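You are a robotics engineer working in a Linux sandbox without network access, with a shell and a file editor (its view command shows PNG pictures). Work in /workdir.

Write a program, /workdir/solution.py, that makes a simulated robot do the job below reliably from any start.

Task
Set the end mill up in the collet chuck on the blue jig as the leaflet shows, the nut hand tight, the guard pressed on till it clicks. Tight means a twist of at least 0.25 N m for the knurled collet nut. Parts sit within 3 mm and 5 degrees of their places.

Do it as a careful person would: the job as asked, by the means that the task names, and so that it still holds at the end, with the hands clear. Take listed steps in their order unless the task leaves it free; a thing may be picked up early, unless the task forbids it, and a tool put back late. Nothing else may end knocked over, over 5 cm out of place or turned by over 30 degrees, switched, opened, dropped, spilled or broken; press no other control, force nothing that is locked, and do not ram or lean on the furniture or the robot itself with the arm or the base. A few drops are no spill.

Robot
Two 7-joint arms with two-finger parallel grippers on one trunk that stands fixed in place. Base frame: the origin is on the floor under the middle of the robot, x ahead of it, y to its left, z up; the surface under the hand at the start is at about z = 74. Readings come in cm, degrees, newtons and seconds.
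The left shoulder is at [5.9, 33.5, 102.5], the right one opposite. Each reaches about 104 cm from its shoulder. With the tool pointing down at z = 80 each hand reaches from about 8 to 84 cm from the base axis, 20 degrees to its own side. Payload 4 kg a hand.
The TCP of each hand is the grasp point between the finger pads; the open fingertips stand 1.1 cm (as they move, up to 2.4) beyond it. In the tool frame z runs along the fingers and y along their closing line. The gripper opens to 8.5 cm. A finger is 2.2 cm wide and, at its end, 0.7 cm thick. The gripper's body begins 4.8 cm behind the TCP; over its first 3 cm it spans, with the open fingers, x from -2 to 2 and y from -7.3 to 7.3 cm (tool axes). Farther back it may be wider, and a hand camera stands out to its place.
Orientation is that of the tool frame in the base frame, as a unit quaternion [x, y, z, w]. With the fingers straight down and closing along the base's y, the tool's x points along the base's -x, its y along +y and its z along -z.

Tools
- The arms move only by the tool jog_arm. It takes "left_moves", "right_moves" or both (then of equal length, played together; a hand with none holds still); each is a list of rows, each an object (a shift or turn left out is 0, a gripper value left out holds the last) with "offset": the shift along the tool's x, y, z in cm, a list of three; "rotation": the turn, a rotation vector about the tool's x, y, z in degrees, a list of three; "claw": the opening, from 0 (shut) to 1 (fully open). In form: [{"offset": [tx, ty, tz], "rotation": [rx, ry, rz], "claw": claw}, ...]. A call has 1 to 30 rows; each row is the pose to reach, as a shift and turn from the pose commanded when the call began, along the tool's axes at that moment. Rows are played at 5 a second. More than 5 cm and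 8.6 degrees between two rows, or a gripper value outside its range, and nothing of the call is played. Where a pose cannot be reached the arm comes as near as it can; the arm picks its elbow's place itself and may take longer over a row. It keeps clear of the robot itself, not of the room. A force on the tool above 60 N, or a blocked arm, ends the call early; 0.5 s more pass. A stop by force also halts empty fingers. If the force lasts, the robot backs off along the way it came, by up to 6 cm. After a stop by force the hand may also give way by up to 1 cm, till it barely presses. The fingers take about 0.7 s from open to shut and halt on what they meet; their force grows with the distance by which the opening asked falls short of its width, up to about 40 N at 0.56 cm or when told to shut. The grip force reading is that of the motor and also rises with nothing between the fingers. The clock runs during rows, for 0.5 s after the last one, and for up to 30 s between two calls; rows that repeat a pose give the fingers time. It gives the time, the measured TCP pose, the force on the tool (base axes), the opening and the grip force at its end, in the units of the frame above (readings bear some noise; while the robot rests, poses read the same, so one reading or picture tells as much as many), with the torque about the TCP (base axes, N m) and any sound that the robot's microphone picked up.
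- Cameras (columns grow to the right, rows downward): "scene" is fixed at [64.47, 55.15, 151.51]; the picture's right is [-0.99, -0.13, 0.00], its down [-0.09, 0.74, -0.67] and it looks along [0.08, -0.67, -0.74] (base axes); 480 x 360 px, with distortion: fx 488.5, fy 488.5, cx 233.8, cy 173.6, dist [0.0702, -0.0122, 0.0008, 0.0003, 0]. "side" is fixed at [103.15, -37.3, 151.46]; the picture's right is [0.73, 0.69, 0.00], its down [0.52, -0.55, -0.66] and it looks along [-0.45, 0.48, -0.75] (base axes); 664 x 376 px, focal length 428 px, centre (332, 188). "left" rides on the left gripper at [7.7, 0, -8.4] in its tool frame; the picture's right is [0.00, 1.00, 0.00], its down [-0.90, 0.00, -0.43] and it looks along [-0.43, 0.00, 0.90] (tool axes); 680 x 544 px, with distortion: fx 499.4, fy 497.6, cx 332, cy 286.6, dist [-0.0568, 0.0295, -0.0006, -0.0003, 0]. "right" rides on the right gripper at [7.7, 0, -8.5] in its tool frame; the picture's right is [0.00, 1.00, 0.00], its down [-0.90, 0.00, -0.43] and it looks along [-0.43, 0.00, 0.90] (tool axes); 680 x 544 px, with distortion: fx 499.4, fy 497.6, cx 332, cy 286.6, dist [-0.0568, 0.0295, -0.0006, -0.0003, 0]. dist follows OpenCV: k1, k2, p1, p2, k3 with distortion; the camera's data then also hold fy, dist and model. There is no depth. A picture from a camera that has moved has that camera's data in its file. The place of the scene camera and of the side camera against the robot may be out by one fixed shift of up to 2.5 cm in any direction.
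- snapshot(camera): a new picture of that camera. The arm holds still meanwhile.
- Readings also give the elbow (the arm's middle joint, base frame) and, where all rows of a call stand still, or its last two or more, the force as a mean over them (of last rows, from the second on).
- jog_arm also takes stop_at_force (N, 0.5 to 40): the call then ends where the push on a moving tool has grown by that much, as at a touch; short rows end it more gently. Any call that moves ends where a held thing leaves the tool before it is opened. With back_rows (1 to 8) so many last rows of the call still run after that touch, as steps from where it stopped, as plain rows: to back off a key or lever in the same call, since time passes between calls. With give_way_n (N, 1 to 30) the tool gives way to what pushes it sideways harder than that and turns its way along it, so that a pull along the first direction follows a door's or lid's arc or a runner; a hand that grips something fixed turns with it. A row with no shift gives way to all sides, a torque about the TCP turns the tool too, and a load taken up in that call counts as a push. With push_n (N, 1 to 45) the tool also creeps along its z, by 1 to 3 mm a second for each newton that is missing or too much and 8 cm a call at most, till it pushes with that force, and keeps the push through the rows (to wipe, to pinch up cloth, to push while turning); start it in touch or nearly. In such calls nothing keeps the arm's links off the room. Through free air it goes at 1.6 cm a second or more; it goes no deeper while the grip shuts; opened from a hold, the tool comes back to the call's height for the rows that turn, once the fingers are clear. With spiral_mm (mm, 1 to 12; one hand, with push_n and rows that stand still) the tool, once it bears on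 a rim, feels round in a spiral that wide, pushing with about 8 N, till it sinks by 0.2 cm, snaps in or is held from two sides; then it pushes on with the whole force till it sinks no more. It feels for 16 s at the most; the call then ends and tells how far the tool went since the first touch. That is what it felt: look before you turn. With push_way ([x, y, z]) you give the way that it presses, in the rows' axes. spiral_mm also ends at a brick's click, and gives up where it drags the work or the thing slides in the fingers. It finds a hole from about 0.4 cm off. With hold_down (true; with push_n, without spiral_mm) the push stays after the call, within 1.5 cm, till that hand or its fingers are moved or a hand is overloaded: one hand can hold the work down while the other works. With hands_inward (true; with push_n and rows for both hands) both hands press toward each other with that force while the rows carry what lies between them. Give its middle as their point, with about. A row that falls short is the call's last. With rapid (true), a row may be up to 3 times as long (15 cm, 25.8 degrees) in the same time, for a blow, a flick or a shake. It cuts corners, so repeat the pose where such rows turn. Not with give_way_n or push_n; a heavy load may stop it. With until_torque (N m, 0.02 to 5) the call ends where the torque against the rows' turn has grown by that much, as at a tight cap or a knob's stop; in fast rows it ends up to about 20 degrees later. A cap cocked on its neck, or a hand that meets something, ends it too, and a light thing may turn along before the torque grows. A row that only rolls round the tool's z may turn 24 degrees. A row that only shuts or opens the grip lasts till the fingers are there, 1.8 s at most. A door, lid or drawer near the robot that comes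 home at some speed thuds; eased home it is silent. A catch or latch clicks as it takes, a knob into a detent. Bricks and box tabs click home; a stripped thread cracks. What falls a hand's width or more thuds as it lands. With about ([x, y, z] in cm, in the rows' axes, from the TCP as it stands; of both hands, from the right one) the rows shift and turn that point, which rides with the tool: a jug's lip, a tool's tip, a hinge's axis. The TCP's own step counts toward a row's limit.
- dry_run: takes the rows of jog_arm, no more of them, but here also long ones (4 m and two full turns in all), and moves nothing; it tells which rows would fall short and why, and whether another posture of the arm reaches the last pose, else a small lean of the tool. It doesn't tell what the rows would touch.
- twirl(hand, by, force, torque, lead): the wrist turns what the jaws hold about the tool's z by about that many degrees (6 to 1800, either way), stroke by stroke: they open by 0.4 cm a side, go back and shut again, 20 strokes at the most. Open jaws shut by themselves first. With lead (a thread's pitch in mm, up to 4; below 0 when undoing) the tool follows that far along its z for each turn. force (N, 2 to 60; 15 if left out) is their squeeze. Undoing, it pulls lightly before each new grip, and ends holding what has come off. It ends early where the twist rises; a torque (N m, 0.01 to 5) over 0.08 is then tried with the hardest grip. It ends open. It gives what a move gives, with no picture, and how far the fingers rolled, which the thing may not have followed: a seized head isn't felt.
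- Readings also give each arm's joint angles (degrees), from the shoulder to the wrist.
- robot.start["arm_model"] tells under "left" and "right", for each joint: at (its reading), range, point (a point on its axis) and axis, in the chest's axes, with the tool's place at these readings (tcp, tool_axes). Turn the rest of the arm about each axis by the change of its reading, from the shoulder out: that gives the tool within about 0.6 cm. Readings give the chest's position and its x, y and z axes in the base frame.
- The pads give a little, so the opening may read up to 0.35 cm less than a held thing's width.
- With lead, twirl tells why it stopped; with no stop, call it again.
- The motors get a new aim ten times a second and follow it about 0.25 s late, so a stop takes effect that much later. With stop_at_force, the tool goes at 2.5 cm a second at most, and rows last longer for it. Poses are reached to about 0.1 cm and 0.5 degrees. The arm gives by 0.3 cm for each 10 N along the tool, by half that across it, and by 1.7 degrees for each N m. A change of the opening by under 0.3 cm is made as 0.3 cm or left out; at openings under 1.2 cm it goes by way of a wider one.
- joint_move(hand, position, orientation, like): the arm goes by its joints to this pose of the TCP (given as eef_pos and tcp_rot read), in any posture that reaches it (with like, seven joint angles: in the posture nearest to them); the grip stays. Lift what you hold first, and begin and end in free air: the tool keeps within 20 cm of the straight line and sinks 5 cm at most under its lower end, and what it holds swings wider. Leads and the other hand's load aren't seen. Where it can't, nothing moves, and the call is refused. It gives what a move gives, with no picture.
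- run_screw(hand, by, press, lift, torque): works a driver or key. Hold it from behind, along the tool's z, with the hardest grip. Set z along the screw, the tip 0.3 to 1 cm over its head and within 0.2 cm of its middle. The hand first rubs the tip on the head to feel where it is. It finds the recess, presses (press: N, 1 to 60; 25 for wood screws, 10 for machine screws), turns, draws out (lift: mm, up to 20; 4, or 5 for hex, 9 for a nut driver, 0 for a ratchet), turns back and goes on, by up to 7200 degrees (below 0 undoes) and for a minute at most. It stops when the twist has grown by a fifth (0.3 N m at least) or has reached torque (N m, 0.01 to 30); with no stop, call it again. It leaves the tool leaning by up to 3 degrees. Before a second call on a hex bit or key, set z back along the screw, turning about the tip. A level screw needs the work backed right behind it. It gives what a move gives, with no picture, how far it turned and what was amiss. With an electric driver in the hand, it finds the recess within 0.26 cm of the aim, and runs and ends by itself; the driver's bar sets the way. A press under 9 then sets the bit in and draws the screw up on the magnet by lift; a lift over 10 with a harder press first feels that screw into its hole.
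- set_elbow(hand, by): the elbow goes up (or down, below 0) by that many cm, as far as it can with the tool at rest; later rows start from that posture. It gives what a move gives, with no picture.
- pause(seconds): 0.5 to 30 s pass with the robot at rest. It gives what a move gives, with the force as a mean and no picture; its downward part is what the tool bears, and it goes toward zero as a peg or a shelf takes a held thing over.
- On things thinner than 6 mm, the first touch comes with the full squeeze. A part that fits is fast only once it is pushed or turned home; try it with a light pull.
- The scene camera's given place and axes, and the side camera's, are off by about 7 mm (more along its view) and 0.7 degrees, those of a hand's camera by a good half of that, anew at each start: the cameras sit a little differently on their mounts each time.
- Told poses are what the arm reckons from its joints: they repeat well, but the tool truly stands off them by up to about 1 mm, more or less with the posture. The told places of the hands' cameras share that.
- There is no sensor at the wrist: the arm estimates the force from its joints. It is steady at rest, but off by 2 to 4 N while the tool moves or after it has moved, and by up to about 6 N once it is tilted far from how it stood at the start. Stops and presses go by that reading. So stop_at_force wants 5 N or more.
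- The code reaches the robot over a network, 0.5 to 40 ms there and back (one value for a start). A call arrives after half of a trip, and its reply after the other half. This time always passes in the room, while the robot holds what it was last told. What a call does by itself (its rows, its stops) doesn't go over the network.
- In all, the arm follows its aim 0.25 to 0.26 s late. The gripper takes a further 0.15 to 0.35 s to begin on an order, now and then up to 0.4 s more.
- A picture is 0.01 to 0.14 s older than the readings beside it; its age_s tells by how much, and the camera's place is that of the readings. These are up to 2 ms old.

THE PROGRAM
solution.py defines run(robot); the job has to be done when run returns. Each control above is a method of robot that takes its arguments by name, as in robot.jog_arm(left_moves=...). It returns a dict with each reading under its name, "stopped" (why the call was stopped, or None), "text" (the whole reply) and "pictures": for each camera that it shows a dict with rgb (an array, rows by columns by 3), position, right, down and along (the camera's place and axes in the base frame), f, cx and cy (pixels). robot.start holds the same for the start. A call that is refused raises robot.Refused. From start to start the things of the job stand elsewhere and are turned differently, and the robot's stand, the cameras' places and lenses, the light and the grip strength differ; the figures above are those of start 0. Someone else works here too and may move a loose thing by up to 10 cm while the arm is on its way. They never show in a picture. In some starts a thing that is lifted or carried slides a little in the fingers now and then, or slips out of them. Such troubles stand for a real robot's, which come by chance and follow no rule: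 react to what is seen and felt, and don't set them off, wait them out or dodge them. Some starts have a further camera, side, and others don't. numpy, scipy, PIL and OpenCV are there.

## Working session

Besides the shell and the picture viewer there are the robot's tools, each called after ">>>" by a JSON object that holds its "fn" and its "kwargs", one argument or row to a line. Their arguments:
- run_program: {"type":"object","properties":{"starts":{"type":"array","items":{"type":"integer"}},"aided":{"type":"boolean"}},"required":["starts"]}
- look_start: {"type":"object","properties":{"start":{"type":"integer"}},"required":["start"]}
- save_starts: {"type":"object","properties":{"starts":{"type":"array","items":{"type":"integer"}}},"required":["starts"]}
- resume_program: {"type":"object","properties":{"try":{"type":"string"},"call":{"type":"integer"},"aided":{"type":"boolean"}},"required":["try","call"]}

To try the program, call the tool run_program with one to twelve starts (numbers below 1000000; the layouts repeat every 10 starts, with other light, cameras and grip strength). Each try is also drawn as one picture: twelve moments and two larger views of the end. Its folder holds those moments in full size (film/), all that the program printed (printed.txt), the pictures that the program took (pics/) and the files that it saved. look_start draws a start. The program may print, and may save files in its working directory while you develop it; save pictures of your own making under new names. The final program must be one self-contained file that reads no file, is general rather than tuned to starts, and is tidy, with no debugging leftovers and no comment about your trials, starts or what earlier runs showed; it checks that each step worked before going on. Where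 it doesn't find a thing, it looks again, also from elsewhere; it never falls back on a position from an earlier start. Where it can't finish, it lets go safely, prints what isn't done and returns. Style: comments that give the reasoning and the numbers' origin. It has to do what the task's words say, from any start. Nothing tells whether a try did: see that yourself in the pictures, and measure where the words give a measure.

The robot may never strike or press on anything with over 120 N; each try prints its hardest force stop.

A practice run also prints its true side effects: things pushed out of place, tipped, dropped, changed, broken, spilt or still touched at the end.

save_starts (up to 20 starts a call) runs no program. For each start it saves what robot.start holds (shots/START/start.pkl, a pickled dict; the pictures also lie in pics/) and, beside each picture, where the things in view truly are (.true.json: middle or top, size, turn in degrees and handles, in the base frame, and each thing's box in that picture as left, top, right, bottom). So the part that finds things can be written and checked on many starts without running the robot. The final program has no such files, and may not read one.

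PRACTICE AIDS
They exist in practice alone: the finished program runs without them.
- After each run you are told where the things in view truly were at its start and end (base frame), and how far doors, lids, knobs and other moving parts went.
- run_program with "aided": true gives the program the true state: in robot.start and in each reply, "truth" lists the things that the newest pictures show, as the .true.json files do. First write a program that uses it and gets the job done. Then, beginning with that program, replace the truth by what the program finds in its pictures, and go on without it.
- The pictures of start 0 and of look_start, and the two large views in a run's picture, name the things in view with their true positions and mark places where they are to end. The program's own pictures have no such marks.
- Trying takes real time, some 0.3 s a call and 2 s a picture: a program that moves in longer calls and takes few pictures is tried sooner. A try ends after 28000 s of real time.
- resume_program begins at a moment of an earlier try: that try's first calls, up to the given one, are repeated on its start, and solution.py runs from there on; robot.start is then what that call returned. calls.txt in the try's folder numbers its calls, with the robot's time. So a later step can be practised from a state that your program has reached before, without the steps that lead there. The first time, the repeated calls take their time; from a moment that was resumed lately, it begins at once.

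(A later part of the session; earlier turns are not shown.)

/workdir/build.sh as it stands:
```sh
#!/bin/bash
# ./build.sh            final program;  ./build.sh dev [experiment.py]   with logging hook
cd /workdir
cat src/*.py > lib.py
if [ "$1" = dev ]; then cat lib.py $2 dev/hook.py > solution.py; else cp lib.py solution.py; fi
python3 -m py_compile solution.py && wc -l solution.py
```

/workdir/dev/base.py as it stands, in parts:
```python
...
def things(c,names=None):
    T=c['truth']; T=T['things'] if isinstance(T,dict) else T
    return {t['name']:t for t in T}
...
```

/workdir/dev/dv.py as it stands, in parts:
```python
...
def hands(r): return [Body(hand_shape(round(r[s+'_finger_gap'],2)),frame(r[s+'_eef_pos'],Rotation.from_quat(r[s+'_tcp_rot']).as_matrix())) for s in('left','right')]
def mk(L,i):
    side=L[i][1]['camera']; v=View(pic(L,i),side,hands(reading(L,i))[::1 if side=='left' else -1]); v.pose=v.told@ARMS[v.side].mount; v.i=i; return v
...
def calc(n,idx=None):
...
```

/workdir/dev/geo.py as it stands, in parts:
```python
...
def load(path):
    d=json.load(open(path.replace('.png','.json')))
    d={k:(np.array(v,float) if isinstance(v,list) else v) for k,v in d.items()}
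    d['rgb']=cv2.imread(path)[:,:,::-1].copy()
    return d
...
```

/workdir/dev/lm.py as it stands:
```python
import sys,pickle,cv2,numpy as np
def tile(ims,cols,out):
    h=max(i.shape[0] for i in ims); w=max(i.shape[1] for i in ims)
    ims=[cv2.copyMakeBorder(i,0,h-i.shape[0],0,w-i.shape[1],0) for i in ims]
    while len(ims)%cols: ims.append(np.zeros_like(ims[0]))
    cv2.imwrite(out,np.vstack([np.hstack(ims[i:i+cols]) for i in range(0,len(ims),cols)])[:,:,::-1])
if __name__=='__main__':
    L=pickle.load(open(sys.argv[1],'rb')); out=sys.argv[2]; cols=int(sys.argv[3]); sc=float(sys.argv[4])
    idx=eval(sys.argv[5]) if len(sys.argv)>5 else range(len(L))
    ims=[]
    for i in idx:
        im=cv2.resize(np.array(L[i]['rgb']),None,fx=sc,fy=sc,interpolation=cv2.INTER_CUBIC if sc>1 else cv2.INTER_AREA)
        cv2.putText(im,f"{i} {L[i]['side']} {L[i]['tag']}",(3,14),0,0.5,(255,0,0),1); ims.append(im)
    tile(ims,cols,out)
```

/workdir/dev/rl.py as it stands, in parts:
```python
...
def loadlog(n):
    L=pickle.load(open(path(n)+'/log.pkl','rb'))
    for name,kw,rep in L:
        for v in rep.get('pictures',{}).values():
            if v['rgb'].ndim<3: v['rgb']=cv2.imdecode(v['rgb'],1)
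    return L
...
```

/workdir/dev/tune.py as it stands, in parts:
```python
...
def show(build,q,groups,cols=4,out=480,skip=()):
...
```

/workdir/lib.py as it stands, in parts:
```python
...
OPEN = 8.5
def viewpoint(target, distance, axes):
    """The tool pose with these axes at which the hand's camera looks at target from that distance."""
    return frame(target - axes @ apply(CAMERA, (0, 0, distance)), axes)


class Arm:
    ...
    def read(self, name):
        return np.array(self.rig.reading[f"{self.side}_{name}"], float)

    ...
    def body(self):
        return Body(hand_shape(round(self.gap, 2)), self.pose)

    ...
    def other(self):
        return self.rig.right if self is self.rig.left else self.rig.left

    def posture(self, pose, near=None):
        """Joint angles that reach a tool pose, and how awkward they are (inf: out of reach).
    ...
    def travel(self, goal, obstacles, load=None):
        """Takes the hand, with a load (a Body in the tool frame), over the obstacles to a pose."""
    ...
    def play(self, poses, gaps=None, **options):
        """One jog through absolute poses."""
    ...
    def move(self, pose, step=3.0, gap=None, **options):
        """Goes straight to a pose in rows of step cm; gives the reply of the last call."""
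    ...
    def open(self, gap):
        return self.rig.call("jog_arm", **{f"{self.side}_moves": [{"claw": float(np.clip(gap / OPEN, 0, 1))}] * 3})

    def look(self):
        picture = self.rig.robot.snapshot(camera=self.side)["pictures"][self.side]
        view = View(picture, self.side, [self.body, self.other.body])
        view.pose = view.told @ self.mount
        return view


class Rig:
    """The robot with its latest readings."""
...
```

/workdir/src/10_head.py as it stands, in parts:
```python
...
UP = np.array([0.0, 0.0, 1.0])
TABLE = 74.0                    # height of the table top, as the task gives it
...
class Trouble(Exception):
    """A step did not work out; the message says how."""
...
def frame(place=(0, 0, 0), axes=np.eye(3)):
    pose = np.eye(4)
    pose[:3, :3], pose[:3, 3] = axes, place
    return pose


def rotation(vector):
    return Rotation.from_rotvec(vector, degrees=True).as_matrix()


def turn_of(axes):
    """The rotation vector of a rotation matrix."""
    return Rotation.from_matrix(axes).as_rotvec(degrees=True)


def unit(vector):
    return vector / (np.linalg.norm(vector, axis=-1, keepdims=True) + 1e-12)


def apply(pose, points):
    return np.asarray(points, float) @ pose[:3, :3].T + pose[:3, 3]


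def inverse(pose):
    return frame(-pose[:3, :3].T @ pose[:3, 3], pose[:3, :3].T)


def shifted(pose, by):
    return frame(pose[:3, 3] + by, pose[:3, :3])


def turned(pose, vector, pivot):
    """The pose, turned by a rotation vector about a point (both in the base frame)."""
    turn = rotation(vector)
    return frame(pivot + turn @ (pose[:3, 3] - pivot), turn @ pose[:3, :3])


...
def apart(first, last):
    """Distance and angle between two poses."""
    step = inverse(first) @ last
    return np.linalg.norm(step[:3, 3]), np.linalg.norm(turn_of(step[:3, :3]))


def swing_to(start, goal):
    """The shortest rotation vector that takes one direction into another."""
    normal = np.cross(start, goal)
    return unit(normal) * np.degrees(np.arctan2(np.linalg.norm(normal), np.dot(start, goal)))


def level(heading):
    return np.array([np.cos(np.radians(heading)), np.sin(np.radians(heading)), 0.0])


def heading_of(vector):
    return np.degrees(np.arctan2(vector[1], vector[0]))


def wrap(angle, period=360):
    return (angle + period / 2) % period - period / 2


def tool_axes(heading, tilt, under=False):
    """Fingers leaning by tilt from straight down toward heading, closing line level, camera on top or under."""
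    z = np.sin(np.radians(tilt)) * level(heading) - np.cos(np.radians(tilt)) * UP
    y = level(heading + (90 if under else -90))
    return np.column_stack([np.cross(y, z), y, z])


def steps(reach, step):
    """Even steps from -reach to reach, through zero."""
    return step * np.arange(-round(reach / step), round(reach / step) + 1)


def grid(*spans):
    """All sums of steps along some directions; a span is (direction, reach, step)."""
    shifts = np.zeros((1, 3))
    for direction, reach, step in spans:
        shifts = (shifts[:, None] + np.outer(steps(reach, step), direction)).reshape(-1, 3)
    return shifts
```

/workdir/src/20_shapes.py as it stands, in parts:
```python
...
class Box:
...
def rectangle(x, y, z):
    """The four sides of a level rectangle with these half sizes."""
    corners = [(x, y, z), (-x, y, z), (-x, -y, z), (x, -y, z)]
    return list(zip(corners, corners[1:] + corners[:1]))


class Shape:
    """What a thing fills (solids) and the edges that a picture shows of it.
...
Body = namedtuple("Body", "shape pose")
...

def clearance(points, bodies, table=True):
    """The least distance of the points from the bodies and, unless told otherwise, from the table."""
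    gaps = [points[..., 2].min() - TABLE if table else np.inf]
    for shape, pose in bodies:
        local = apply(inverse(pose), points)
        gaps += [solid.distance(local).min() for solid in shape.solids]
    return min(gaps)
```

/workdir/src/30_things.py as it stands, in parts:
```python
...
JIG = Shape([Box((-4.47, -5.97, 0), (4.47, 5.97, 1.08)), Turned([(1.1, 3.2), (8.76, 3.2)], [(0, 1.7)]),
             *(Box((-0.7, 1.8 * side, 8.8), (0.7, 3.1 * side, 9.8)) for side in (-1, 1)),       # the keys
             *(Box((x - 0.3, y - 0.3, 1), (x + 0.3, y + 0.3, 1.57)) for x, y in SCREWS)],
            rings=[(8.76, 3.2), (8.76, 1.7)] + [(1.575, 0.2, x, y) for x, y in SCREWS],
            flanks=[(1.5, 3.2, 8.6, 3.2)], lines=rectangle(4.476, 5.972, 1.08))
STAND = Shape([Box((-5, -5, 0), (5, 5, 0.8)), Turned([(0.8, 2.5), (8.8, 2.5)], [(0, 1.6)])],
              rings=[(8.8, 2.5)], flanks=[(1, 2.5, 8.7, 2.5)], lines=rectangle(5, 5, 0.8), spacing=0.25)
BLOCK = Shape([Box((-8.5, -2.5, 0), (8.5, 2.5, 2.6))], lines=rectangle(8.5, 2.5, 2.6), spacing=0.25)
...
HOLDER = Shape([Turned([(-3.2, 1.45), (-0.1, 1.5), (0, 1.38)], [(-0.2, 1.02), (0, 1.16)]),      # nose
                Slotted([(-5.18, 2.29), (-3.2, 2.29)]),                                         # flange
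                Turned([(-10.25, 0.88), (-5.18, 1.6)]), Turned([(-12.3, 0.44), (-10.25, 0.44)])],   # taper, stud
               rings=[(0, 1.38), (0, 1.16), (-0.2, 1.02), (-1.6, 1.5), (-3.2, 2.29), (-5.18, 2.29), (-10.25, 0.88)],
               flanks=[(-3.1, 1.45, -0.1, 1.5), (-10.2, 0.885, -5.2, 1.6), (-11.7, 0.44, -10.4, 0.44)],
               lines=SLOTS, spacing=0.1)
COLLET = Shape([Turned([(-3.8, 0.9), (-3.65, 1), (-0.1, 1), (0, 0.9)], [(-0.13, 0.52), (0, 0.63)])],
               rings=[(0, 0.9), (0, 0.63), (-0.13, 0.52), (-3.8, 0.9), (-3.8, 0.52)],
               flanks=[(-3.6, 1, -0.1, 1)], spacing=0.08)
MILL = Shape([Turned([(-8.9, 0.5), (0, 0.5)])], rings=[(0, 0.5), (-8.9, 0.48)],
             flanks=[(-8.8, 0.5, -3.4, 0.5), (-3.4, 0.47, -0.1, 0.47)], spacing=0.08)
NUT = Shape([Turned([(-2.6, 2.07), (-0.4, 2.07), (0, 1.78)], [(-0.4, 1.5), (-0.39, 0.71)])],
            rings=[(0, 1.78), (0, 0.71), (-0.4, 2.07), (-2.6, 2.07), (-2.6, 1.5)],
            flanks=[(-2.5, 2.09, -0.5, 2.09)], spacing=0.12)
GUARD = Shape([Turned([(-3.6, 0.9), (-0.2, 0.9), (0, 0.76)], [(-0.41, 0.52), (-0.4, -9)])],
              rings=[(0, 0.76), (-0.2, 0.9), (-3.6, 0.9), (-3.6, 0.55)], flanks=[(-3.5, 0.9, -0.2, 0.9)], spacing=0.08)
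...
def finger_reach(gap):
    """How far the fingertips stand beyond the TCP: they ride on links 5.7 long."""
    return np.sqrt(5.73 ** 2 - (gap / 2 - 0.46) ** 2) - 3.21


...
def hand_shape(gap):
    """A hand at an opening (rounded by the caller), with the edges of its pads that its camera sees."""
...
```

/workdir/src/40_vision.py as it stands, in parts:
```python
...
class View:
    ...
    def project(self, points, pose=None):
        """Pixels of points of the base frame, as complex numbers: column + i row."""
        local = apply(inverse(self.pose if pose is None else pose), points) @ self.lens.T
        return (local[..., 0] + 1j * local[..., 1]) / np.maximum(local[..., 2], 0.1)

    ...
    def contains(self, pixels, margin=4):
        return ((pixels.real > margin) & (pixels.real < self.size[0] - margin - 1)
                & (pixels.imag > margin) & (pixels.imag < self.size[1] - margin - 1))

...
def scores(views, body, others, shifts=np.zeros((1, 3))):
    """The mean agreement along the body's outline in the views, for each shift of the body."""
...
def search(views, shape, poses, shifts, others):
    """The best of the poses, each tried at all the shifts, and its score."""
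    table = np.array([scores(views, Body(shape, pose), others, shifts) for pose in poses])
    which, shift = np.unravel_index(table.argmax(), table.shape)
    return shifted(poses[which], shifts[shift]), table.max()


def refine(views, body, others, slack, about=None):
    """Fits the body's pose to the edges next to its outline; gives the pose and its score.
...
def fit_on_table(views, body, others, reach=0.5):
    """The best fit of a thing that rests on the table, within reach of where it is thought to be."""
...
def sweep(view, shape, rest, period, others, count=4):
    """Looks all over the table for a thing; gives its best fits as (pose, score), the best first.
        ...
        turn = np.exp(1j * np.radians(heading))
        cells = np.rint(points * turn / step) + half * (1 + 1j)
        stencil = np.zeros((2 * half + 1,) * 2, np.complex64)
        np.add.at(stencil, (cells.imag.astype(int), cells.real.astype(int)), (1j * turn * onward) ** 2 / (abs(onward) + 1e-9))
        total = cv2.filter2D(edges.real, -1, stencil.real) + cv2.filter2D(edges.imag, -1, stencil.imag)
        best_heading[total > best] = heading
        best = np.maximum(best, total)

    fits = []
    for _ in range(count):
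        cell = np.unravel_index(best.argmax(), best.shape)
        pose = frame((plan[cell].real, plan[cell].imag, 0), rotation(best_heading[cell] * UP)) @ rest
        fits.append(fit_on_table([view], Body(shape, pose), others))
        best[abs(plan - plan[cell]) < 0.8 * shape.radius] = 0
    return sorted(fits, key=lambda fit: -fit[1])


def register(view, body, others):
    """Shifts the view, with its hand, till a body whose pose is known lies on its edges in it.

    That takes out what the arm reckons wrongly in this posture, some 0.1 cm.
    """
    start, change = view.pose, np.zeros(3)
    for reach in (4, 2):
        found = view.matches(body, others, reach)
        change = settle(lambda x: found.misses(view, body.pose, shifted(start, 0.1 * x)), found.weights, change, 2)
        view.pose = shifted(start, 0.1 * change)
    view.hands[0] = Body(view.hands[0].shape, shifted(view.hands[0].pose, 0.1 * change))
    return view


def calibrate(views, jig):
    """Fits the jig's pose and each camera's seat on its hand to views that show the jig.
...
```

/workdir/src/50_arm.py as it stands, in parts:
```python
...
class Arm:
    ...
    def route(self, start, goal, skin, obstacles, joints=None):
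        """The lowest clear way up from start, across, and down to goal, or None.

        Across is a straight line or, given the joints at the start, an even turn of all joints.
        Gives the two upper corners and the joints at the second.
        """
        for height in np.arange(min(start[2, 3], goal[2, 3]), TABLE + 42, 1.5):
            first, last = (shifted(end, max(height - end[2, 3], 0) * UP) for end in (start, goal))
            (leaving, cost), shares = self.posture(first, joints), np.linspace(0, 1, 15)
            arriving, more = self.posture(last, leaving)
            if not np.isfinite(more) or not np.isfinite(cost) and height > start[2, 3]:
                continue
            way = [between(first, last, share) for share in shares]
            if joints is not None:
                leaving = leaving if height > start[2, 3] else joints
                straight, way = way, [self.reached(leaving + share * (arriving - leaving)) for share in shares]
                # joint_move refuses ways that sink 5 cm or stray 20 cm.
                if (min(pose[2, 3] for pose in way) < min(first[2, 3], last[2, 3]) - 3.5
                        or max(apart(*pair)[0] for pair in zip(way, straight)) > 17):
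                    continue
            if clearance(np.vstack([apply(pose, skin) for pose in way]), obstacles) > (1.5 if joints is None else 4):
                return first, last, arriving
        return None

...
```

```bash
cd /workdir && cp src/60_job.py /tmp/old_job.py && cat > src/60_job.py <<'E'

# --------------------------------------------------------------------------- the job

# width: what the jaws close on; reach: how far below its top the fingers may come, so that they
# stay clear of its rack and of the chuck; seat: its top when in place, over the jig's foot; into:
# the thing whose top it has to find; rack and slot: where it is kept, and its top's place there.
Part = namedtuple("Part", "name shape length width reach seat into rack slot")
PARTS = [Part("holder", HOLDER, 12.3, 3.0, 2.65, 14.0, "jig", "stand", (0, 0, 14.0)),
         Part("collet", COLLET, 3.8, 2.0, 1.55, 15.0, "holder", "block", (-6, 0, 5.2)),
         Part("mill", MILL, 8.9, 1.0, 3.75, 20.1, "collet", "block", (0, 0, 9.3)),
         Part("nut", NUT, 2.6, 4.2, 2.25, 15.85, "mill", None, None),
         Part("guard", GUARD, 3.6, 1.8, 1.9, 20.55, "mill", "block", (6, 0, 5.0))]
FIXTURES = [("jig", JIG, 180), ("stand", STAND, 90), ("block", BLOCK, 180)]     # and the turn after which each looks the same

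# Whatever stands on the table, seen or not, is no higher than the holder in its stand.
CLUTTER = Body(Shape([Box((45, -60, 0), (95, 60, 14))]), frame(TABLE * UP))
# Places to look down on; a picture takes in about 45 x 30 cm of the table.
LOOKOUTS = [(67, 14), (67, -14), (57, 0), (78, 0), (58, 32), (58, -32), (78, 30), (78, -30)]
SEEN = 0.5                      # things score 0.6 to 0.95 where they are, the bare table 0.3 at most
PLAY = 1.8                      # the jaws come down this much wider than the part
# The angle between the fingers and the part's downward axis, whether the camera is on the side of
# its foot, and what that way of holding it counts against a plan. The arms don't reach the jig
# with the fingers straight down; the flat angles are for parts that lie, 135 for one on its head.
STYLES = [(25, False, 0), (18, False, 1), (35, False, 2), (65, False, 0), (65, True, 2), (78, False, 0),
          (78, True, 2), (90, False, 1), (90, True, 3), (102, False, 5), (135, False, 0), (135, True, 0)]


def note(*words):
    pass


def pads(part):
    """The middle of the pads' ends in the tool frame, when they hold the part."""
    return UP * (finger_reach(part.width) - 1.07)


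def grip_on(part, heading, tilt, under=False):
    """The tool pose, in the part's frame, that has its axis through the middle of the pads."""
    axes = tool_axes(heading, tilt, under)
    depth = part.reach - abs(axes[2]) @ (1.1, 0, 1.07) if tilt < 120 else part.length / 2
    return frame(-depth * UP - axes @ pads(part), axes)


class Job:
    def __init__(self, robot):
        self.rig = Rig(robot)
        self.things = {}                # bodies by name, where they were last seen
        self.racked = {part.name for part in PARTS if part.rack}
        self.placed = []                # names of the parts that sit in the chuck
        self.lost_at = {}               # where to look first for a thing that has gone missing
        self.load = None                # the arm that holds a part, the part, and the tool pose that took it

    def others(self, *names):
        return [body for name, body in self.things.items() if name not in names]

    def forget(self, name):
        if name in self.things:
            self.lost_at[name] = self.things.pop(name).pose[:2, 3]

    # ----------------------------------------------------------------------- getting about

    def go(self, arm, pose, load=None):
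        """Travels to a pose over all that is on the table; an idle other hand makes room."""
        distance, angle = apart(arm.pose, pose)
        if distance < 0.3 and angle < 1.5:
            return
        busy = self.load is not None and self.load[0] is arm.other
        if not busy and clearance(apply(pose, arm.body.shape.skin), [arm.other.body], False) < 4:
            self.park(arm.other)
        if not arm.travel(pose, [CLUTTER, arm.other.body] + [self.things[name] for name in self.placed], load):
            raise Trouble(f"the {arm.side} arm was stopped on its way")

    def park(self, arm):
        self.go(arm, frame((58, 27 * arm.outward, TABLE + 28), tool_axes(-10 * arm.outward, 25, arm.pose[2, 0] < 0)))

    def look_from(self, arm, pose):
        self.go(arm, pose)
        if arm.gap < OPEN - 0.3:
            arm.open(OPEN)
        return arm.look()

    def post(self, arm):
        """The pose from which a hand watches the chuck from its side, almost level and across the other's view."""
        return viewpoint(self.things["jig"].pose[:3, 3] + 17 * UP, 25, tool_axes(-80 * arm.outward, 50, True))

    # ----------------------------------------------------------------------- finding

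    def survey(self, place):
        """Looks straight down on a place and notes the jig and the racks that show there; gives the view."""
        arm = self.rig.left if place[1] > 0 else self.rig.right
        view = self.look_from(arm, viewpoint(np.r_[place, TABLE], 37, tool_axes(-10 * arm.outward, 28)))
        for name, shape, period in FIXTURES:
            if name != "jig" or name not in self.things:
                stock = [part.name for part in PARTS if part.rack == name and part.name in self.racked]
                for pose, score in sweep(view, shape, frame(TABLE * UP), period, self.others(name, *stock), 3)[:1]:
                    note(name, "surveyed", score, pose)
                    if score > SEEN:
                        self.set_fixture(name, Body(shape, self.right_way_round(view, pose) if name == "block" else pose))
        return view

    @staticmethod
    def right_way_round(view, block):
        """The block looks the same from both ends, but the guard in it is orange."""
        ways = [block, turned(block, 180 * UP, block[:3, 3])]
        ends = [view.project(apply(way, (6, 0, 4.5))) for way in ways]
        redness = [np.divide(*cv2.getRectSubPix(view.rgb, (9, 9), (end.real, end.imag)).mean((0, 1))[:2]) for end in ends]
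        return ways[int(np.argmax(redness))]

    def set_fixture(self, name, body):
        """Notes where the jig or a rack stands; the parts in a rack go with it."""
        for part in PARTS:
            if part.rack == name and part.name in self.racked:
                axes = self.things[part.name].pose[:3, :3] if part.name in self.things else np.eye(3)
                self.things[part.name] = Body(part.shape, frame(apply(body.pose, part.slot), axes))
        self.things[name] = body

    def get_bearings(self):
        """Finds the jig, and measures it and the hands' cameras against each other."""
        for number, place in enumerate(LOOKOUTS):
            self.survey(place)
            if number > 0 and "jig" in self.things:
                break
        else:
            raise Trouble("the jig is not to be seen")
        jig, views = self.things["jig"].pose, []
        for arm in self.rig.arms:
            self.park(arm.other)
            # Near and far, steep and flat, and with the camera both ways up, so that its errors show.
            for distance, heading, tilt, under in ((20, 30, 25, False), (26, 0, 45, False), (26, 25, 15, True)):
                axes = tool_axes(-heading * arm.outward, tilt, under)
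                views.append(self.look_from(arm, viewpoint(jig[:3, 3] + 7 * UP, distance, axes)))
            views.append(self.look_from(arm, self.post(arm)))
        jig, mounts = calibrate(views, jig)
        fits = [scores([view], Body(JIG, jig), [])[0] for view in views]
        note("calibrated", np.array(fits), jig, *[np.r_[m[:3, 3], turn_of(m[:3, :3])] for m in mounts.values()])
        if np.median(fits) < 0.6:
            del self.things["jig"]
            raise Trouble("the cameras do not agree on where the jig is")
        self.things["jig"] = Body(JIG, jig)
        for arm in self.rig.arms:
            arm.mount = mounts[arm.side]

    def fit(self, views, part, pose, reach, rise=(0, 0)):
        """The part's best fit within reach of a pose sideways and within rise (lowest, highest) of its height."""
        others = self.others(part.name)
        middle = apply(pose, part.shape.middle)
        shifts = grid((level(0), reach, 0.1), (level(90), reach, 0.1), (UP, (rise[1] - rise[0]) / 2, 0.1))
        pose, _ = search(views, part.shape, [pose], shifts + np.mean(rise) * UP, others)
        if part.name == "holder":
            pose, _ = search(views, HOLDER, [pose @ frame(axes=rotation(spin * UP)) for spin in steps(90, 3)], grid(), others)
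        lean = 0.3 if len(views) == 1 else 2        # one view tells little of height and lean
        return refine(views, Body(part.shape, pose), others, [0.2, 0.2, lean / 8, lean, lean, 3], frame(middle))

    def measure(self, view, part, reach):
        """Measures the part anew in a close view, by way of its rack if it is in one."""
        name = part.rack if part.name in self.racked else part.name
        if name == part.rack:
            pose, score = fit_on_table([view], self.things[name], self.others(name), reach)
        else:
            pose, score = self.fit([view], part, self.things[name].pose, reach)
        note(name, "measured", score, pose)
        if score < SEEN:
            for gone in [name] + [each.name for each in PARTS if each.rack == name and each.name in self.racked]:
                self.forget(gone)
            raise Trouble(f"the {name} is no longer where it was")
        if name == part.rack:
            self.set_fixture(name, Body(self.things[name].shape, pose))
            pose, score = self.fit([view], part, self.things[part.name].pose, 0.1)
            note(part.name, "measured", score, pose)
        self.things[part.name] = Body(part.shape, pose)

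    def locate(self, part):
        """Looks for the part, first where it went missing and then all over the table."""
        first = [np.clip(self.lost_at[part.name], (56, -40), (78, 40))] if part.name in self.lost_at else []
        for place in first + LOOKOUTS:
            view = self.survey(place)
            if part.name not in self.racked:
                for pose, score in sweep(view, part.shape, frame((TABLE + part.length) * UP), 1, self.others(), 3)[:1]:
                    note(part.name, "surveyed", score, pose)
                    if score > SEEN:
                        self.things[part.name] = Body(part.shape, pose)
            if part.name in self.things:
                return
        raise Trouble(f"the {part.name} is not to be seen")

    # ----------------------------------------------------------------------- picking

    def seat(self, part):
        """The part's pose in the chuck: at its height over the jig, and centred on what it sits in."""
        jig = self.things["jig"].pose
        centre = self.things["holder" if part.name == "nut" else part.into].pose[:2, 3]
        return frame(np.r_[centre, jig[2, 3] + part.seat], jig[:3, :3])

    def plan(self, part):
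        """The easiest way to take the part and set it in: the arm, the tool pose at the part, the part's pose after."""
        pose, seat, others = self.things[part.name].pose, self.seat(part), self.others(part.name)
        shut, skin = hand_shape(part.width).skin, hand_shape(part.width + PLAY).skin

        def awkwardness(arm, tool, watched):
            """Hard postures and little room on the way down to a tool pose."""
            cost = arm.posture(tool)[1]
            if np.isfinite(cost):
                cost += arm.posture(shifted(tool, 10 * UP))[1]
                points = np.vstack([apply(shifted(tool, rise * UP), skin) for rise in (0, 2, 4, 8)])
                rooms = [clearance(points, [body], False) for body in others] + [clearance(points, []) + 2]
                if watched:
                    rooms.append(clearance(points, [Body(hand_shape(OPEN), self.post(arm.other))], False) - 4)
                cost += sum(2 / room if room > 0.1 else np.inf for room in rooms)
            return cost

        @functools.lru_cache(maxsize=None)
        def at_seat(arm, heading, tilt, under):
            tool = shifted(seat, 0.7 * UP) @ grip_on(part, heading, tilt, under)
            return awkwardness(arm, tool, True) + (wrap(heading + 25 * arm.outward) / 40) ** 2

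        plans = []
        lowest = heading_of(-pose[2, :3]) if abs(pose[2, 2]) < 0.99 else 0      # the side it lies on
        for arm, (tilt, under, cost), turn in itertools.product(self.rig.arms, STYLES, range(0, 360, 10)):
            grip = pose @ grip_on(part, lowest + turn, tilt, under)
            if arm.outward * pose[1, 3] < -12 or grip[2, 2] > -0.67 or abs(grip[2, 1]) > 0.15:
                continue                # too far across, the hand too flat, or the jaws not level
            short = max(0.15 - clearance(apply(grip, shut), []), 0)     # the table keeps the fingers this much higher
            grip = shifted(grip, short * UP)
            cost += awkwardness(arm, grip, False) + (short / 0.3) ** 2
            if not np.isfinite(cost):
                continue
            if tilt > 120:              # on its head: it is laid on its side, to be taken afresh
                lying = turned(pose, 90 * unit(np.cross(UP, -grip[:3, 2])) * -1, apply(pose, part.shape.middle))
                plans.append((cost + awkwardness(arm, lying @ inverse(pose) @ grip, False), arm, grip, lying))
                continue
            # The holder's slots have to face the keys; failing that it is stood on them and taken afresh.
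            spins = [(spin - lowest, 30 * (part.name == "holder")) for spin in range(0, 360, 10)]
            for spin, extra in spins + [(90, 0), (270, 0)] * (part.name == "holder"):
                extra += at_seat(arm, round(lowest + turn + spin) % 360, tilt, under)
                plans.append((cost + extra, arm, grip, seat @ frame(axes=rotation(spin * UP))))
        cost, *plan = min(plans, key=lambda plan: plan[0], default=[np.inf])
        if not np.isfinite(cost):
            raise Trouble(f"there is no room to take the {part.name}")
        note("plan", cost, plan[0].side, heading_of(plan[1][:3, 2]), plan[1], "then", heading_of((plan[2] @ inverse(pose) @ plan[1])[:3, 2]))
        return plan

    def pick(self, part):
        """Takes the part; gives the arm, the part's pose in its tool frame and the pose that it is bound for."""
        arm, grip, _ = self.plan(part)
        self.go(arm.other, self.post(arm.other))
        self.measure(self.look_from(arm, shifted(grip, 12 * UP)), part, 1.5)
        arm, grip, goal = self.plan(part)
        held = inverse(grip) @ self.things[part.name].pose
        arm.open(part.width + PLAY)
        self.go(arm, shifted(grip, (part.reach + 2) * UP))
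        before = self.things[part.name].pose
        self.measure(arm.look(), part, 0.4)         # someone may have moved it meanwhile
        grip = shifted(grip, (self.things[part.name].pose - before)[:3, 3] * (1, 1, 0))
        arm.move(shifted(grip, (part.reach + 1) * UP))
        arm.move(grip, step=0.4, stop_at_force=8)
        if apart(arm.pose, grip)[0] > 0.5:
            self.forget(part.name)
            raise Trouble(f"the hand touched something on its way to the {part.name}")
        arm.open(0)
        note(part.name, "gap", arm.gap)
        self.forget(part.name)
        self.racked.discard(part.name)
        if abs(arm.gap - part.width) > 0.35:
            raise Trouble(f"the jaws missed the {part.name}")
        self.load = arm, part, arm.pose
        return arm, held, goal

    def check_hold(self):
        arm, part, _ = self.load
        if arm.gap < part.width - 0.45:
            self.load, self.lost_at[part.name] = None, arm.pose[:2, 3]
            raise Trouble(f"the {part.name} slipped out of the fingers")

    def let_go(self):
        arm, part, _ = self.load
        arm.open(part.width + PLAY)
        self.load, self.lost_at[part.name] = None, arm.pose[:2, 3]

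    # ----------------------------------------------------------------------- placing

    def chuck_views(self, arm, hiding):
        """Both hands' views of the chuck, each set right by the jig in it."""
        return [register(each.look(), self.things["jig"], self.others("jig") + hiding) for each in (arm, arm.other)]

    def sight(self, arm, part, held):
        """Measures how the part lies in the fingers, where it may have slid or swung."""
        views = self.chuck_views(arm, [Body(part.shape, arm.pose @ held)])
        tool = views[0].hands[0].pose
        # The flat jaws keep its axis in the plane between them.
        held = turned(held, swing_to(held[:3, 2], held[:3, 2] * (1, 0, 1)), pads(part))
        pose = tool @ shifted(held, (0, -held[1, 3], 0))
        across, axis = np.cross(tool[:3, 1], pose[:3, 2]), pose[:3, 2]
        about = frame(apply(tool, pads(part)), np.column_stack([across, tool[:3, 1], axis]))
        for swing, slide in ((12, 1.2), (45, 2.4)):
            poses = [turned(pose, turn * tool[:3, 1], about[:3, 3]) for turn in steps(swing, 1.5)]
            found, _ = search(views, part.shape, poses, grid((axis, slide, 0.1), (across, slide / 2, 0.1)), self.others())
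            found, score = refine(views, Body(part.shape, found), self.others(), [0.3, 0.04, 0.3, 0.3, 3, 3], about)
            note(part.name, "held", score, found, apply(found, -part.length * UP), "expected", apply(pose, -part.length * UP))
            if score > 0.4:
                return inverse(arm.pose) @ found
        raise Trouble(f"the {part.name} is not to be made out in the fingers")

    def insert(self, arm, part, held, seat):
        """Carries the part over the chuck, lines it up by sight and lowers it in."""
        mouth = self.things[part.into].pose[:3, 3] + 9.8 * UP * (part.into == "jig")     # the jig's keys are its top
        hover = frame(mouth + (part.length + 2) * UP, seat[:3, :3])
        # The collet goes in deeper than the fingers can follow; it drops the rest.
        end = shifted(seat, (0.7 if part.name == "collet" else -0.1) * UP)
        way = [frame(np.r_[mouth[:2], height], seat[:3, :3]) for height in (hover[2, 3] - 1, max(mouth[2] - 0.5, end[2, 3]))]
        self.go(arm, hover @ inverse(held), Body(part.shape, held))
        self.go(arm.other, self.post(arm.other))
        for _ in range(7):
            self.check_hold()
            held = self.sight(arm, part, held)
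            distance, angle = apart(arm.pose @ held, hover)
            if distance < 0.4 and angle < 2:
                for pose in way + [end]:
                    if apart(arm.pose @ held, pose)[0] > 0.2 and arm.move(pose @ inverse(held), 0.25, stop_at_force=8)["stopped"]:
                        break
                self.check_hold()
                note(part.name, "lowered", arm.pose @ held, "to go", (arm.pose @ held - end)[:3, 3], arm.read("ft_force"))
                if (arm.pose @ held)[2, 3] < end[2, 3] + (1.1 if part.name == "holder" else 0.45):
                    return self.let_go()
            arm.move(hover @ inverse(held), 1.5)
        raise Trouble(f"the {part.name} does not go in")

    def inspect(self, arm, part, sunk=0.0):
        """Looks at the part in the chuck from two sides and notes it as placed if it sits right."""
        seat = shifted(self.seat(part), -sunk * UP)
        self.go(arm, viewpoint(seat[:3, 3] - UP, 21, tool_axes(-15 * arm.outward, 55)))
        self.go(arm.other, self.post(arm.other))
        arm.open(OPEN)
        views = self.chuck_views(arm, [Body(part.shape, seat)])
        pose, score = self.fit(views, part, seat, 0.3, (-0.6, 3))
        off = pose[:3, 3] - seat[:3, 3]
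        note(part.name, "inspected", score, pose, off)
        if score < 0.4:
            raise Trouble(f"the {part.name} is not in the chuck")
        self.things[part.name] = Body(part.shape, pose)
        if abs(off[2]) > 0.3 or pose[2, 2] < np.cos(np.radians(4)):
            raise Trouble(f"the {part.name} does not sit right")
        if part.name not in self.placed:
            self.placed.append(part.name)

    def tighten(self, arm, nut):
        """Screws the nut down in quarter turns about its own axis, till it resists."""
        seat, first = shifted(self.seat(nut), -0.3 * UP), 45 - 30 * arm.outward
        wide = nut.width + 1.4

        def grip(heading, sink=0.0):
            return shifted(frame(seat[:3, 3]) @ grip_on(nut, heading, 28), -sink * UP)

        self.go(arm, shifted(grip(first - 45), 9 * UP))
        arm.open(wide)
        if arm.move(grip(first - 45), 0.5, stop_at_force=8)["stopped"]:
            raise Trouble("the hand touched something on its way to the nut")
        stops = 0
        for stroke in range(26):
            now = heading_of(arm.pose[:3, 2])
            back = [grip(heading) for heading in np.linspace(now, first, int(abs(first - now) / 8) + 2)]
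            arm.play(back[1:] + [back[-1]] * 4, [wide] * (len(back) - 1) + [0] * 4)
            rest = arm.read("moment")[2]
            reply = arm.play([grip(first - 6 * row, 0.002 * row) for row in range(1, 16)], until_torque=0.45)
            twist, gap = arm.read("moment")[2], arm.gap
            arm.open(wide)
            note("stroke", stroke, bool(reply["stopped"]), heading_of(arm.pose[:3, 2]), rest, twist, arm.read("moment")[2], gap, arm.read("ft_force"))
            stops = stops + 1 if reply["stopped"] else 0
            if stops == 2:
                break
        self.inspect(arm, nut, 0.45)
        self.inspect(arm, PARTS[2])

    def press(self, arm, guard):
        """Presses on the guard with the shut fingertips till it clicks."""
        top, axes = self.things["guard"].pose[:3, 3], tool_axes(-25 * arm.outward, 25)
        touch = frame(top - axes @ (-0.8, 0, finger_reach(0)), axes)        # the tips' lower edge on its middle
        self.go(arm, shifted(touch, 3 * UP))
        arm.open(0)
        arm.move(shifted(touch, 0.6 * UP))
        for force in (18, 28):
            reply = arm.move(shifted(touch, -1.5 * UP), 0.15, stop_at_force=force)
            note("guard", "pressed", arm.pose[:3, 3] - touch[:3, 3], arm.read("ft_force"))
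            arm.move(shifted(touch, 0.6 * UP))
            if "snap" in reply["text"]:
                break
        self.inspect(arm, guard)

    def install(self, part):
        if part.name not in self.things:
            self.locate(part)
        arm, held, goal = self.pick(part)
        self.insert(arm, part, held, goal)
        self.inspect(arm, part)
        if part.name == "nut":
            self.tighten(arm, part)
        if part.name == "guard":
            self.press(arm, part)


def run(robot):
    job = Job(robot)
    try:
        job.get_bearings()
        for part in PARTS:
            job.install(part)
        for arm in job.rig.arms:
            job.park(arm)
    except Trouble as trouble:
        print(trouble)
E
python3 - <<'E'
import re
p='/workdir/src/40_vision.py'; s=open(p).read()
old=s[s.index("    fits = []\n    for _ in range(count):"):s.index("def register(")]
new='''    fits = []
    for _ in range(count):
        cell = np.unravel_index(best.argmax(), best.shape)
        pose = frame((plan[cell].real, plan[cell].imag, 0), rotation(best_heading[cell] * UP)) @ rest
        pose, score = fit_on_table([view], Body(shape, pose), others)
        best[abs(plan - plan[cell]) < 0.8 * shape.radius] = 0
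        # A scrap at the picture's rim fits any corner, and two things can't be in one place.
        skin = apply(pose, shape.skin)
        if view.contains(view.project(skin)).mean() > 0.85 and clearance(skin, others, False) > -1.2:
            fits.append((pose, score))
    return sorted(fits, key=lambda fit: -fit[1])


'''
open(p,'w').write(s.replace(old,new))
E
./build.sh dev
```

```text
1233 solution.py
```

>>> {"fn": "run_program", "kwargs": {
  "starts": [10],
  "aided": true
}}

```text
start 10: the program ran to its end; ended at 152 s after 41 calls; force stops 0; side effects: none; picture: runs/017_start10/film.png
truly, at the start (base frame, cm): taper holder middle [74.9, 21.2, 81.8], turned -26.0 degrees; collet middle [68.7, -11.5, 77.3], turned -83.0 degrees; long end mill middle [69.5, -17.4, 78.8], turned -83.0 degrees; knurled collet nut middle [59.6, -6.4, 75.3], turned -118.0 degrees; tip guard middle [70.2, -23.4, 77.2], turned -83.0 degrees; collet block middle [69.5, -17.4, 75.3], turned -83.0 degrees
truly, at the end (base frame, cm): taper holder middle [74.9, 21.2, 81.8], turned -26.0 degrees; collet middle [68.7, -11.5, 77.3], turned -83.0 degrees; long end mill middle [69.5, -17.4, 78.8], turned -83.0 degrees; knurled collet nut middle [59.6, -6.4, 75.3], turned -118.0 degrees; tip guard middle [70.2, -23.4, 77.2], turned -83.0 degrees; collet block middle [69.5, -17.4, 75.3], turned -83.0 degrees; holder stand middle [74.9, 21.2, 78.4], turned -61.0 degrees; leaflet middle [100.8, -0.4, 87.3], turned -101.0 degrees
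[3 6s] jig surveyed 0.74 @[73.19  1.82 74.1 ] yaw 178.6 axis [ 0. -0.]
[3 7s] stand surveyed 0.55 @[75.06 21.11 74.14] yaw 29.1 axis [ 0. -0.]   T [74.9, 21.2, 78.4] -61.0 0 [74.0, 82.8]
[3 7s] block surveyed 0.38 @[70.98 -0.3  74.  ] yaw 90.0 axis [-0.  0.]   T [69.5, -17.4, 75.3] -83.0 0 [74.0, 76.6]
[6 14s] stand surveyed 0.51 @[73.36  0.51 73.99] yaw -0.6 axis [-0.  0.]   T [74.9, 21.2, 78.4] -61.0 0 [74.0, 82.8]
[6 15s] block surveyed 0.92 @[ 69.16 -17.93  73.77] yaw 96.4 axis [ 0. -0.]   T [69.5, -17.4, 75.3] -83.0 0 [74.0, 76.6]
[35 109s] calibrated [0.8  0.77 0.83 0.8  0.85 0.82 0.87 0.84] @[72.98  1.87 73.92] yaw 179.9 axis [ 0. -0.] [ 0.14 -0.07  0.48 -0.39 -0.27 -0.05] [-0.31  0.06 -0.42  0.63  0.01 -0.39]
[35 111s] plan 15.17 left 10.00 @[72.8   0.41 88.  ] yaw 10.0 axis [ 0.42  0.07 -0.91] then -80.08
[41 144s] stand measured 0.34 @[72.49  1.16 73.98] yaw -0.1 axis [-0.  0.]   T [74.9, 21.2, 78.4] -61.0 0 [74.0, 82.8]
the stand is no longer where it was
```

```bash
cd /workdir && cut -c1-150 runs/017*/calls.txt; ./py dev/rl.py 17 4 0.5
```

```text
1 9.3 s joint_move
2 10.0 s jog_arm
3 10.0 s snapshot
4 20.6 s joint_move
5 21.6 s jog_arm
6 21.6 s snapshot
7 24.8 s joint_move
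8 26.7 s joint_move
9 27.6 s jog_arm
10 27.6 s snapshot
11 28.8 s jog_arm
12 33.7 s joint_move
13 34.4 s jog_arm
14 34.4 s snapshot
15 39.4 s joint_move
16 48.8 s joint_move
17 48.8 s snapshot
18 57.7 s joint_move
19 62.3 s joint_move
20 62.3 s snapshot
21 66.5 s joint_move
22 76.0 s joint_move
23 78.9 s joint_move
24 79.8 s jog_arm
25 79.8 s snapshot
26 81.0 s jog_arm
27 85.7 s joint_move
28 86.4 s jog_arm
29 86.5 s snapshot
30 91.4 s joint_move
31 100.7 s joint_move
32 100.7 s snapshot
33 109.6 s joint_move
34 114.5 s joint_move
35 114.5 s snapshot
36 126.1 s jog_arm
37 130.5 s joint_move
38 140.0 s joint_move
39 149.1 s joint_move
40 152.3 s joint_move
41 152.3 s snapshot
```

View /tmp/a.png

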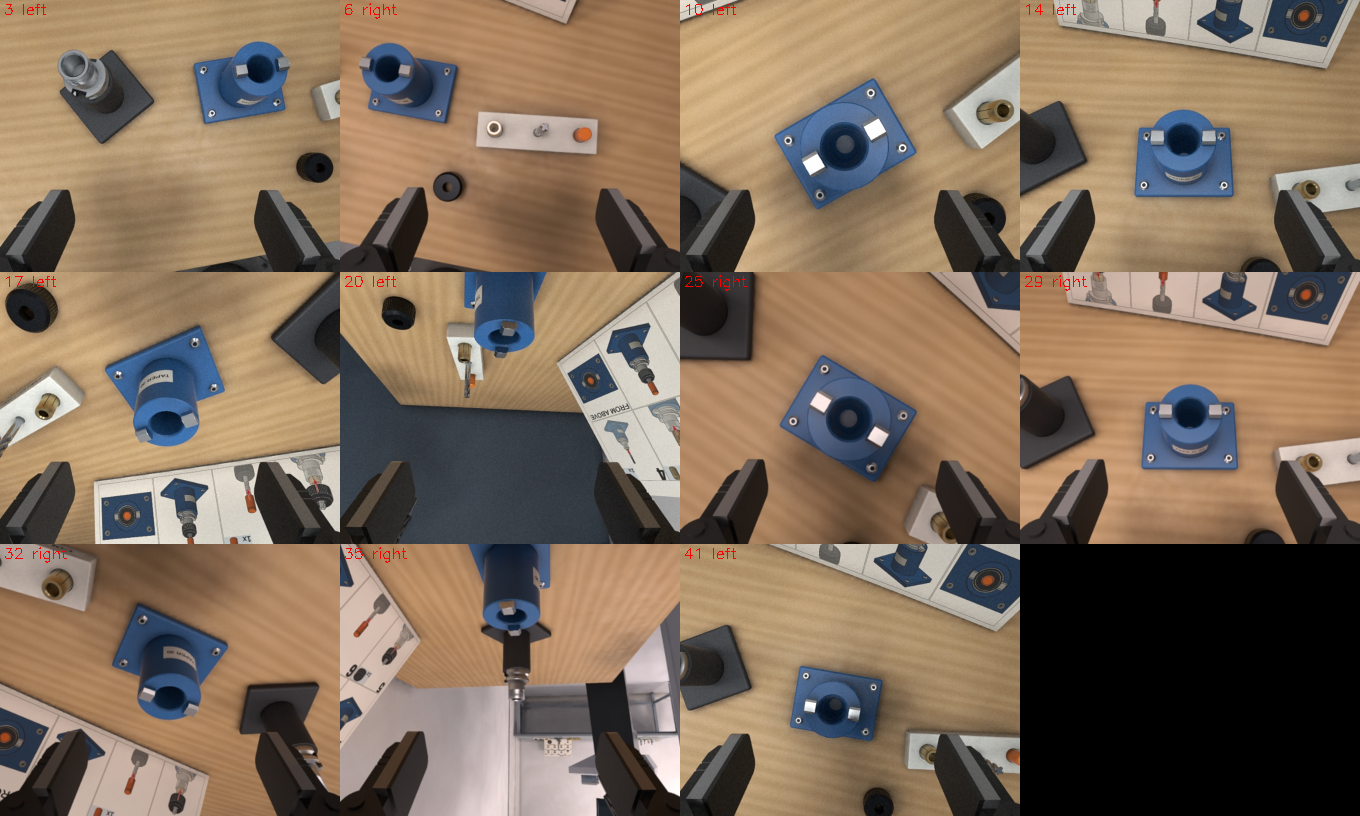

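```bash
cd /workdir && cat > /tmp/j.py <<'E'
from dv import *
import sys
L=loadlog(sys.argv[1]); t=0
for i,(n,kw,r) in enumerate(L):
    if n=='joint_move' and 'time_s' in r:
        s=kw['hand']; R=Rotation.from_quat(kw['orientation']).as_matrix()
        print(i,s,f"{r['time_s']-t:.1f}",np.round(kw['position']),'h',round(heading_of(R[:,2])),'t',round(np.degrees(np.arccos(-R[2,2]))),'U' if R[2,0]<0 else 'T',np.round(r[s+'_joint angles']).astype(int),np.round(kw['like']).astype(int))
    t=r.get('time_s',t)
print(L[0][2]['arm_model']['left']['range'])
E
./py /tmp/j.py 17
```

```text
1 left 9.3 [ 63.  15. 101.] h -10 t 28 T [  6  24 -21  90  23  41 -27] [  6  24 -22  91  23  41 -28]
4 right 10.6 [ 63. -15. 106.] h 10 t 28 T [  0  24 -30  84  24  50 -27] [ -1  24 -32  84  26  50 -29]
7 right 3.2 [ 58. -27. 102.] h 10 t 25 T [-35  24 -56  99  31  45 -22] [-37  24 -60  99  33  46 -25]
8 left 1.9 [70.  3. 95.] h -30 t 25 T [  6  48 -38  67  35  50 -15] [  5  47 -40  68  36  51 -17]
12 left 4.9 [65.  2. 96.] h 0 t 45 T [ 18  40 -36  93  83  48 -99] [ 17  40 -39  93  84  51 -99]
15 left 5.0 [ 56.  22. 108.] h -15 t 20 T [-32  25 -64  87  30  64 -21] [-33  24 -68  88  30  64 -23]
16 left 9.4 [67.  5. 95.] h -25 t 15 U [  2  55 -60  61  52  72 152] [  1  54 -62  63  53  72 151]
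18 left 8.9 [ 56.  22. 108.] h -15 t 20 T [-17  18 -39  87  15  60  -9] [-19  17 -43  88  15  60 -11]
19 left 4.6 [71. 14. 98.] h -80 t 50 U [-17  53 -29  62 -30  62 -86] [-18  52 -31  63 -29  61 -88]
21 left 4.2 [ 56.  22. 108.] h -15 t 20 T [-31  25 -64  87  29  64 -20] [-33  24 -68  88  30  64 -23]
22 left 9.5 [ 58.  27. 102.] h -10 t 25 U [-36  26 -60  98  35  47 154] [-37  23 -61 100  33  46 155]
23 right 2.9 [70.  0. 95.] h 30 t 25 T [ 11  50 -37  62  35  52 -17] [ 10  50 -39  62  37  53 -18]
27 right 4.7 [65.  2. 96.] h 0 t 45 T [ 23  42 -34  87  81  51 -97] [ 22  42 -37  87  82  53 -97]
30 right 5.0 [ 56. -22. 108.] h 15 t 20 T [-31  24 -64  87  29  63 -21] [-33  24 -67  87  30  65 -23]
31 right 9.3 [67. -1. 95.] h 25 t 15 U [  6  56 -59  58  53  73 151] [  6  56 -60  57  53  74 151]
33 right 8.9 [ 56. -22. 108.] h 15 t 20 T [-18  18 -40  87  14  60  -9] [-19  17 -42  87  15  60 -10]
34 right 4.9 [ 71. -11.  98.] h 80 t 50 U [-17  54 -37  63 -22  58 -93] [-17  54 -37  63 -23  58 -93]
37 right 4.4 [ 56. -22. 108.] h 15 t 20 T [-30  24 -63  86  29  64 -20] [-33  24 -67  87  30  65 -23]
38 right 9.5 [ 58. -27. 102.] h 10 t 25 U [-37  26 -60  98  35  47 154] [-37  24 -60  99  33  46 155]
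39 left 9.1 [ 56.  22. 108.] h -15 t 20 T [-17  17 -39  87  14  59  -8] [-19  17 -43  88  15  60 -11]
40 left 3.2 [ 73.   0. 100.] h 10 t 25 T [ 23  55 -33  39  47  77 -55] [ 23  54 -35  39  48  77 -56]
[[-175.0, 175.0], [-126.0, 126.0], [-175.0, 175.0], [2.0, 145.0], [-175.0, 175.0], [-117.0, 117.0], [-175.0, 175.0]]
```

```bash
cd /workdir && python3 - <<'E'
p='/workdir/src/20_shapes.py'; s=open(p).read()
old=s[s.index("def clearance("):]
new='''def distances(points, bodies):
    """How far each point is from the nearest of the bodies; negative inside one."""
    nearest = np.full(len(points), np.inf)
    for shape, pose in bodies:
        local = apply(inverse(pose), points)
        nearest = np.min([nearest, *(solid.distance(local) for solid in shape.solids)], 0)
    return nearest

'''
open(p,'w').write(s.replace(old,new))
p='/workdir/src/40_vision.py'; s=open(p).read()
s=s.replace("clearance(skin, others, False) > -1.2","(distances(skin, others) < -0.2).mean() < 0.03")
open(p,'w').write(s)
p='/workdir/src/50_arm.py'; s=open(p).read()
s=s.replace("if clearance(np.vstack([apply(pose, skin) for pose in way]), obstacles) > (1.5 if joints is None else 4):",
 "if distances(np.vstack([apply(pose, skin) for pose in way]), obstacles).min() > (1.5 if joints is None else 4):")
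open(p,'w').write(s)
p='/workdir/src/60_job.py'; s=open(p).read()
s=s.replace("clearance(apply(pose, arm.body.shape.skin), [arm.other.body], False) < 4","distances(apply(pose, arm.body.shape.skin), [arm.other.body]).min() < 4")
s=s.replace("[clearance(points, [body], False) for body in others] + [clearance(points, []) + 2]","[distances(points, [body]).min() for body in others] + [points[:, 2].min() - TABLE + 2]")
s=s.replace("clearance(points, [Body(hand_shape(OPEN), self.post(arm.other))], False) - 4","distances(points, [Body(hand_shape(OPEN), self.post(arm.other))]).min() - 4")
s=s.replace("max(0.15 - clearance(apply(grip, shut), []), 0)","max(TABLE + 0.15 - apply(grip, shut)[:, 2].min(), 0)")
s=s.replace("tool_axes(-10 * arm.outward, 25, arm.pose[2, 0] < 0)","tool_axes(-10 * arm.outward, 25)")
s=s.replace("""            self.park(arm.other)
            # Near and far""","""            # Near and far""")
s=s.replace("((20, 30, 25, False), (26, 0, 45, False), (26, 25, 15, True))","((20, 30, 25, False), (26, 0, 45, False), (24, 85, 25, True))")
open(p,'w').write(s)
E
./build.sh dev; cat > /tmp/s2.py <<'E'
from dv import *
P=Shape(STAND.solids,lines=rectangle(5,5,.8),spacing=.25)
Q=Shape(STAND.solids,lines=rectangle(5,5,.8),flanks=[(1,2.5,8.7,2.5)],spacing=.25)
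R=Shape(STAND.solids,lines=rectangle(5,5,.8),rings=[(8.8,2.5)],spacing=.25)
for n,idx in ((17,[3,6]),(16,[38,41,74,141,144]),(15,[38,41,44,50])):
    L=loadlog(n)
    J=Body(JIG,frame((73.1,1.9,74)))
    if n!=17: L,jig=calc(n); J=Body(JIG,jig)
    for i in idx:
        if L[i][0]!='snapshot': continue
        v=mk(L,i)
        print(n,i,[[(p[:2,3].round(1).tolist(),round(s,2)) for p,s in sweep(v,sh,frame(74*UP),90,[J],3)] for sh in (STAND,P,Q,R)])
E
./py /tmp/s2.py
```

```text
1232 solution.py
17 3 [[([75.1, 21.1], np.float64(0.55)), ([79.8, 12.2], np.float64(0.16))], [([75.3, 21.3], np.float64(0.8)), ([80.2, 12.5], np.float64(0.3))], [([75.1, 21.1], np.float64(0.71)), ([80.2, 12.5], np.float64(0.23))], [([75.1, 21.1], np.float64(0.57)), ([79.8, 12.2], np.float64(0.19))]]
17 6 [[([72.2, -21.6], np.float64(0.22))], [([72.2, -21.6], np.float64(0.37))], [([72.2, -21.6], np.float64(0.33))], [([72.2, -21.6], np.float64(0.24))]]
16 38 [[([74.9, 21.1], np.float64(0.62)), ([70.0, 29.9], np.float64(0.17))], [([74.9, 21.1], np.float64(0.83)), ([70.1, 29.9], np.float64(0.31))], [([74.9, 21.1], np.float64(0.77)), ([70.0, 29.9], np.float64(0.26))], [([74.9, 21.1], np.float64(0.65)), ([69.7, 29.7], np.float64(0.18))]]
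16 41 [[([72.4, -21.2], np.float64(0.22))], [([72.4, -21.2], np.float64(0.34))], [([72.4, -21.2], np.float64(0.32))], [([72.4, -21.2], np.float64(0.23))]]
16 74 [[([72.4, -21.8], np.float64(0.15))], [([72.4, -21.8], np.float64(0.34))], [([72.4, -21.8], np.float64(0.24))], [([72.4, -21.8], np.float64(0.2))]]
16 141 [[([71.9, -14.3], np.float64(0.25))], [([71.9, -14.3], np.float64(0.42))], [([71.9, -14.3], np.float64(0.33))], [([71.9, -14.3], np.float64(0.3))]]
16 144 [[([74.7, 21.2], np.float64(0.81)), ([69.4, 29.8], np.float64(0.17))], [([74.7, 21.2], np.float64(0.87)), ([70.0, 30.1], np.float64(0.3))], [([74.7, 21.2], np.float64(0.82)), ([69.4, 29.7], np.float64(0.25))], [([74.7, 21.2], np.float64(0.84)), ([69.6, 29.8], np.float64(0.19))]]
15 44 [[([87.0, -18.9], np.float64(0.38))], [([87.0, -18.9], np.float64(0.56))], [([87.0, -18.9], np.float64(0.5))], [([87.0, -18.9], np.float64(0.4))]]
15 50 [[([72.0, 22.4], np.float64(0.63))], [([71.8, 22.2], np.float64(0.79))], [([71.8, 22.2], np.float64(0.76))], [([72.0, 22.4], np.float64(0.65))]]
```

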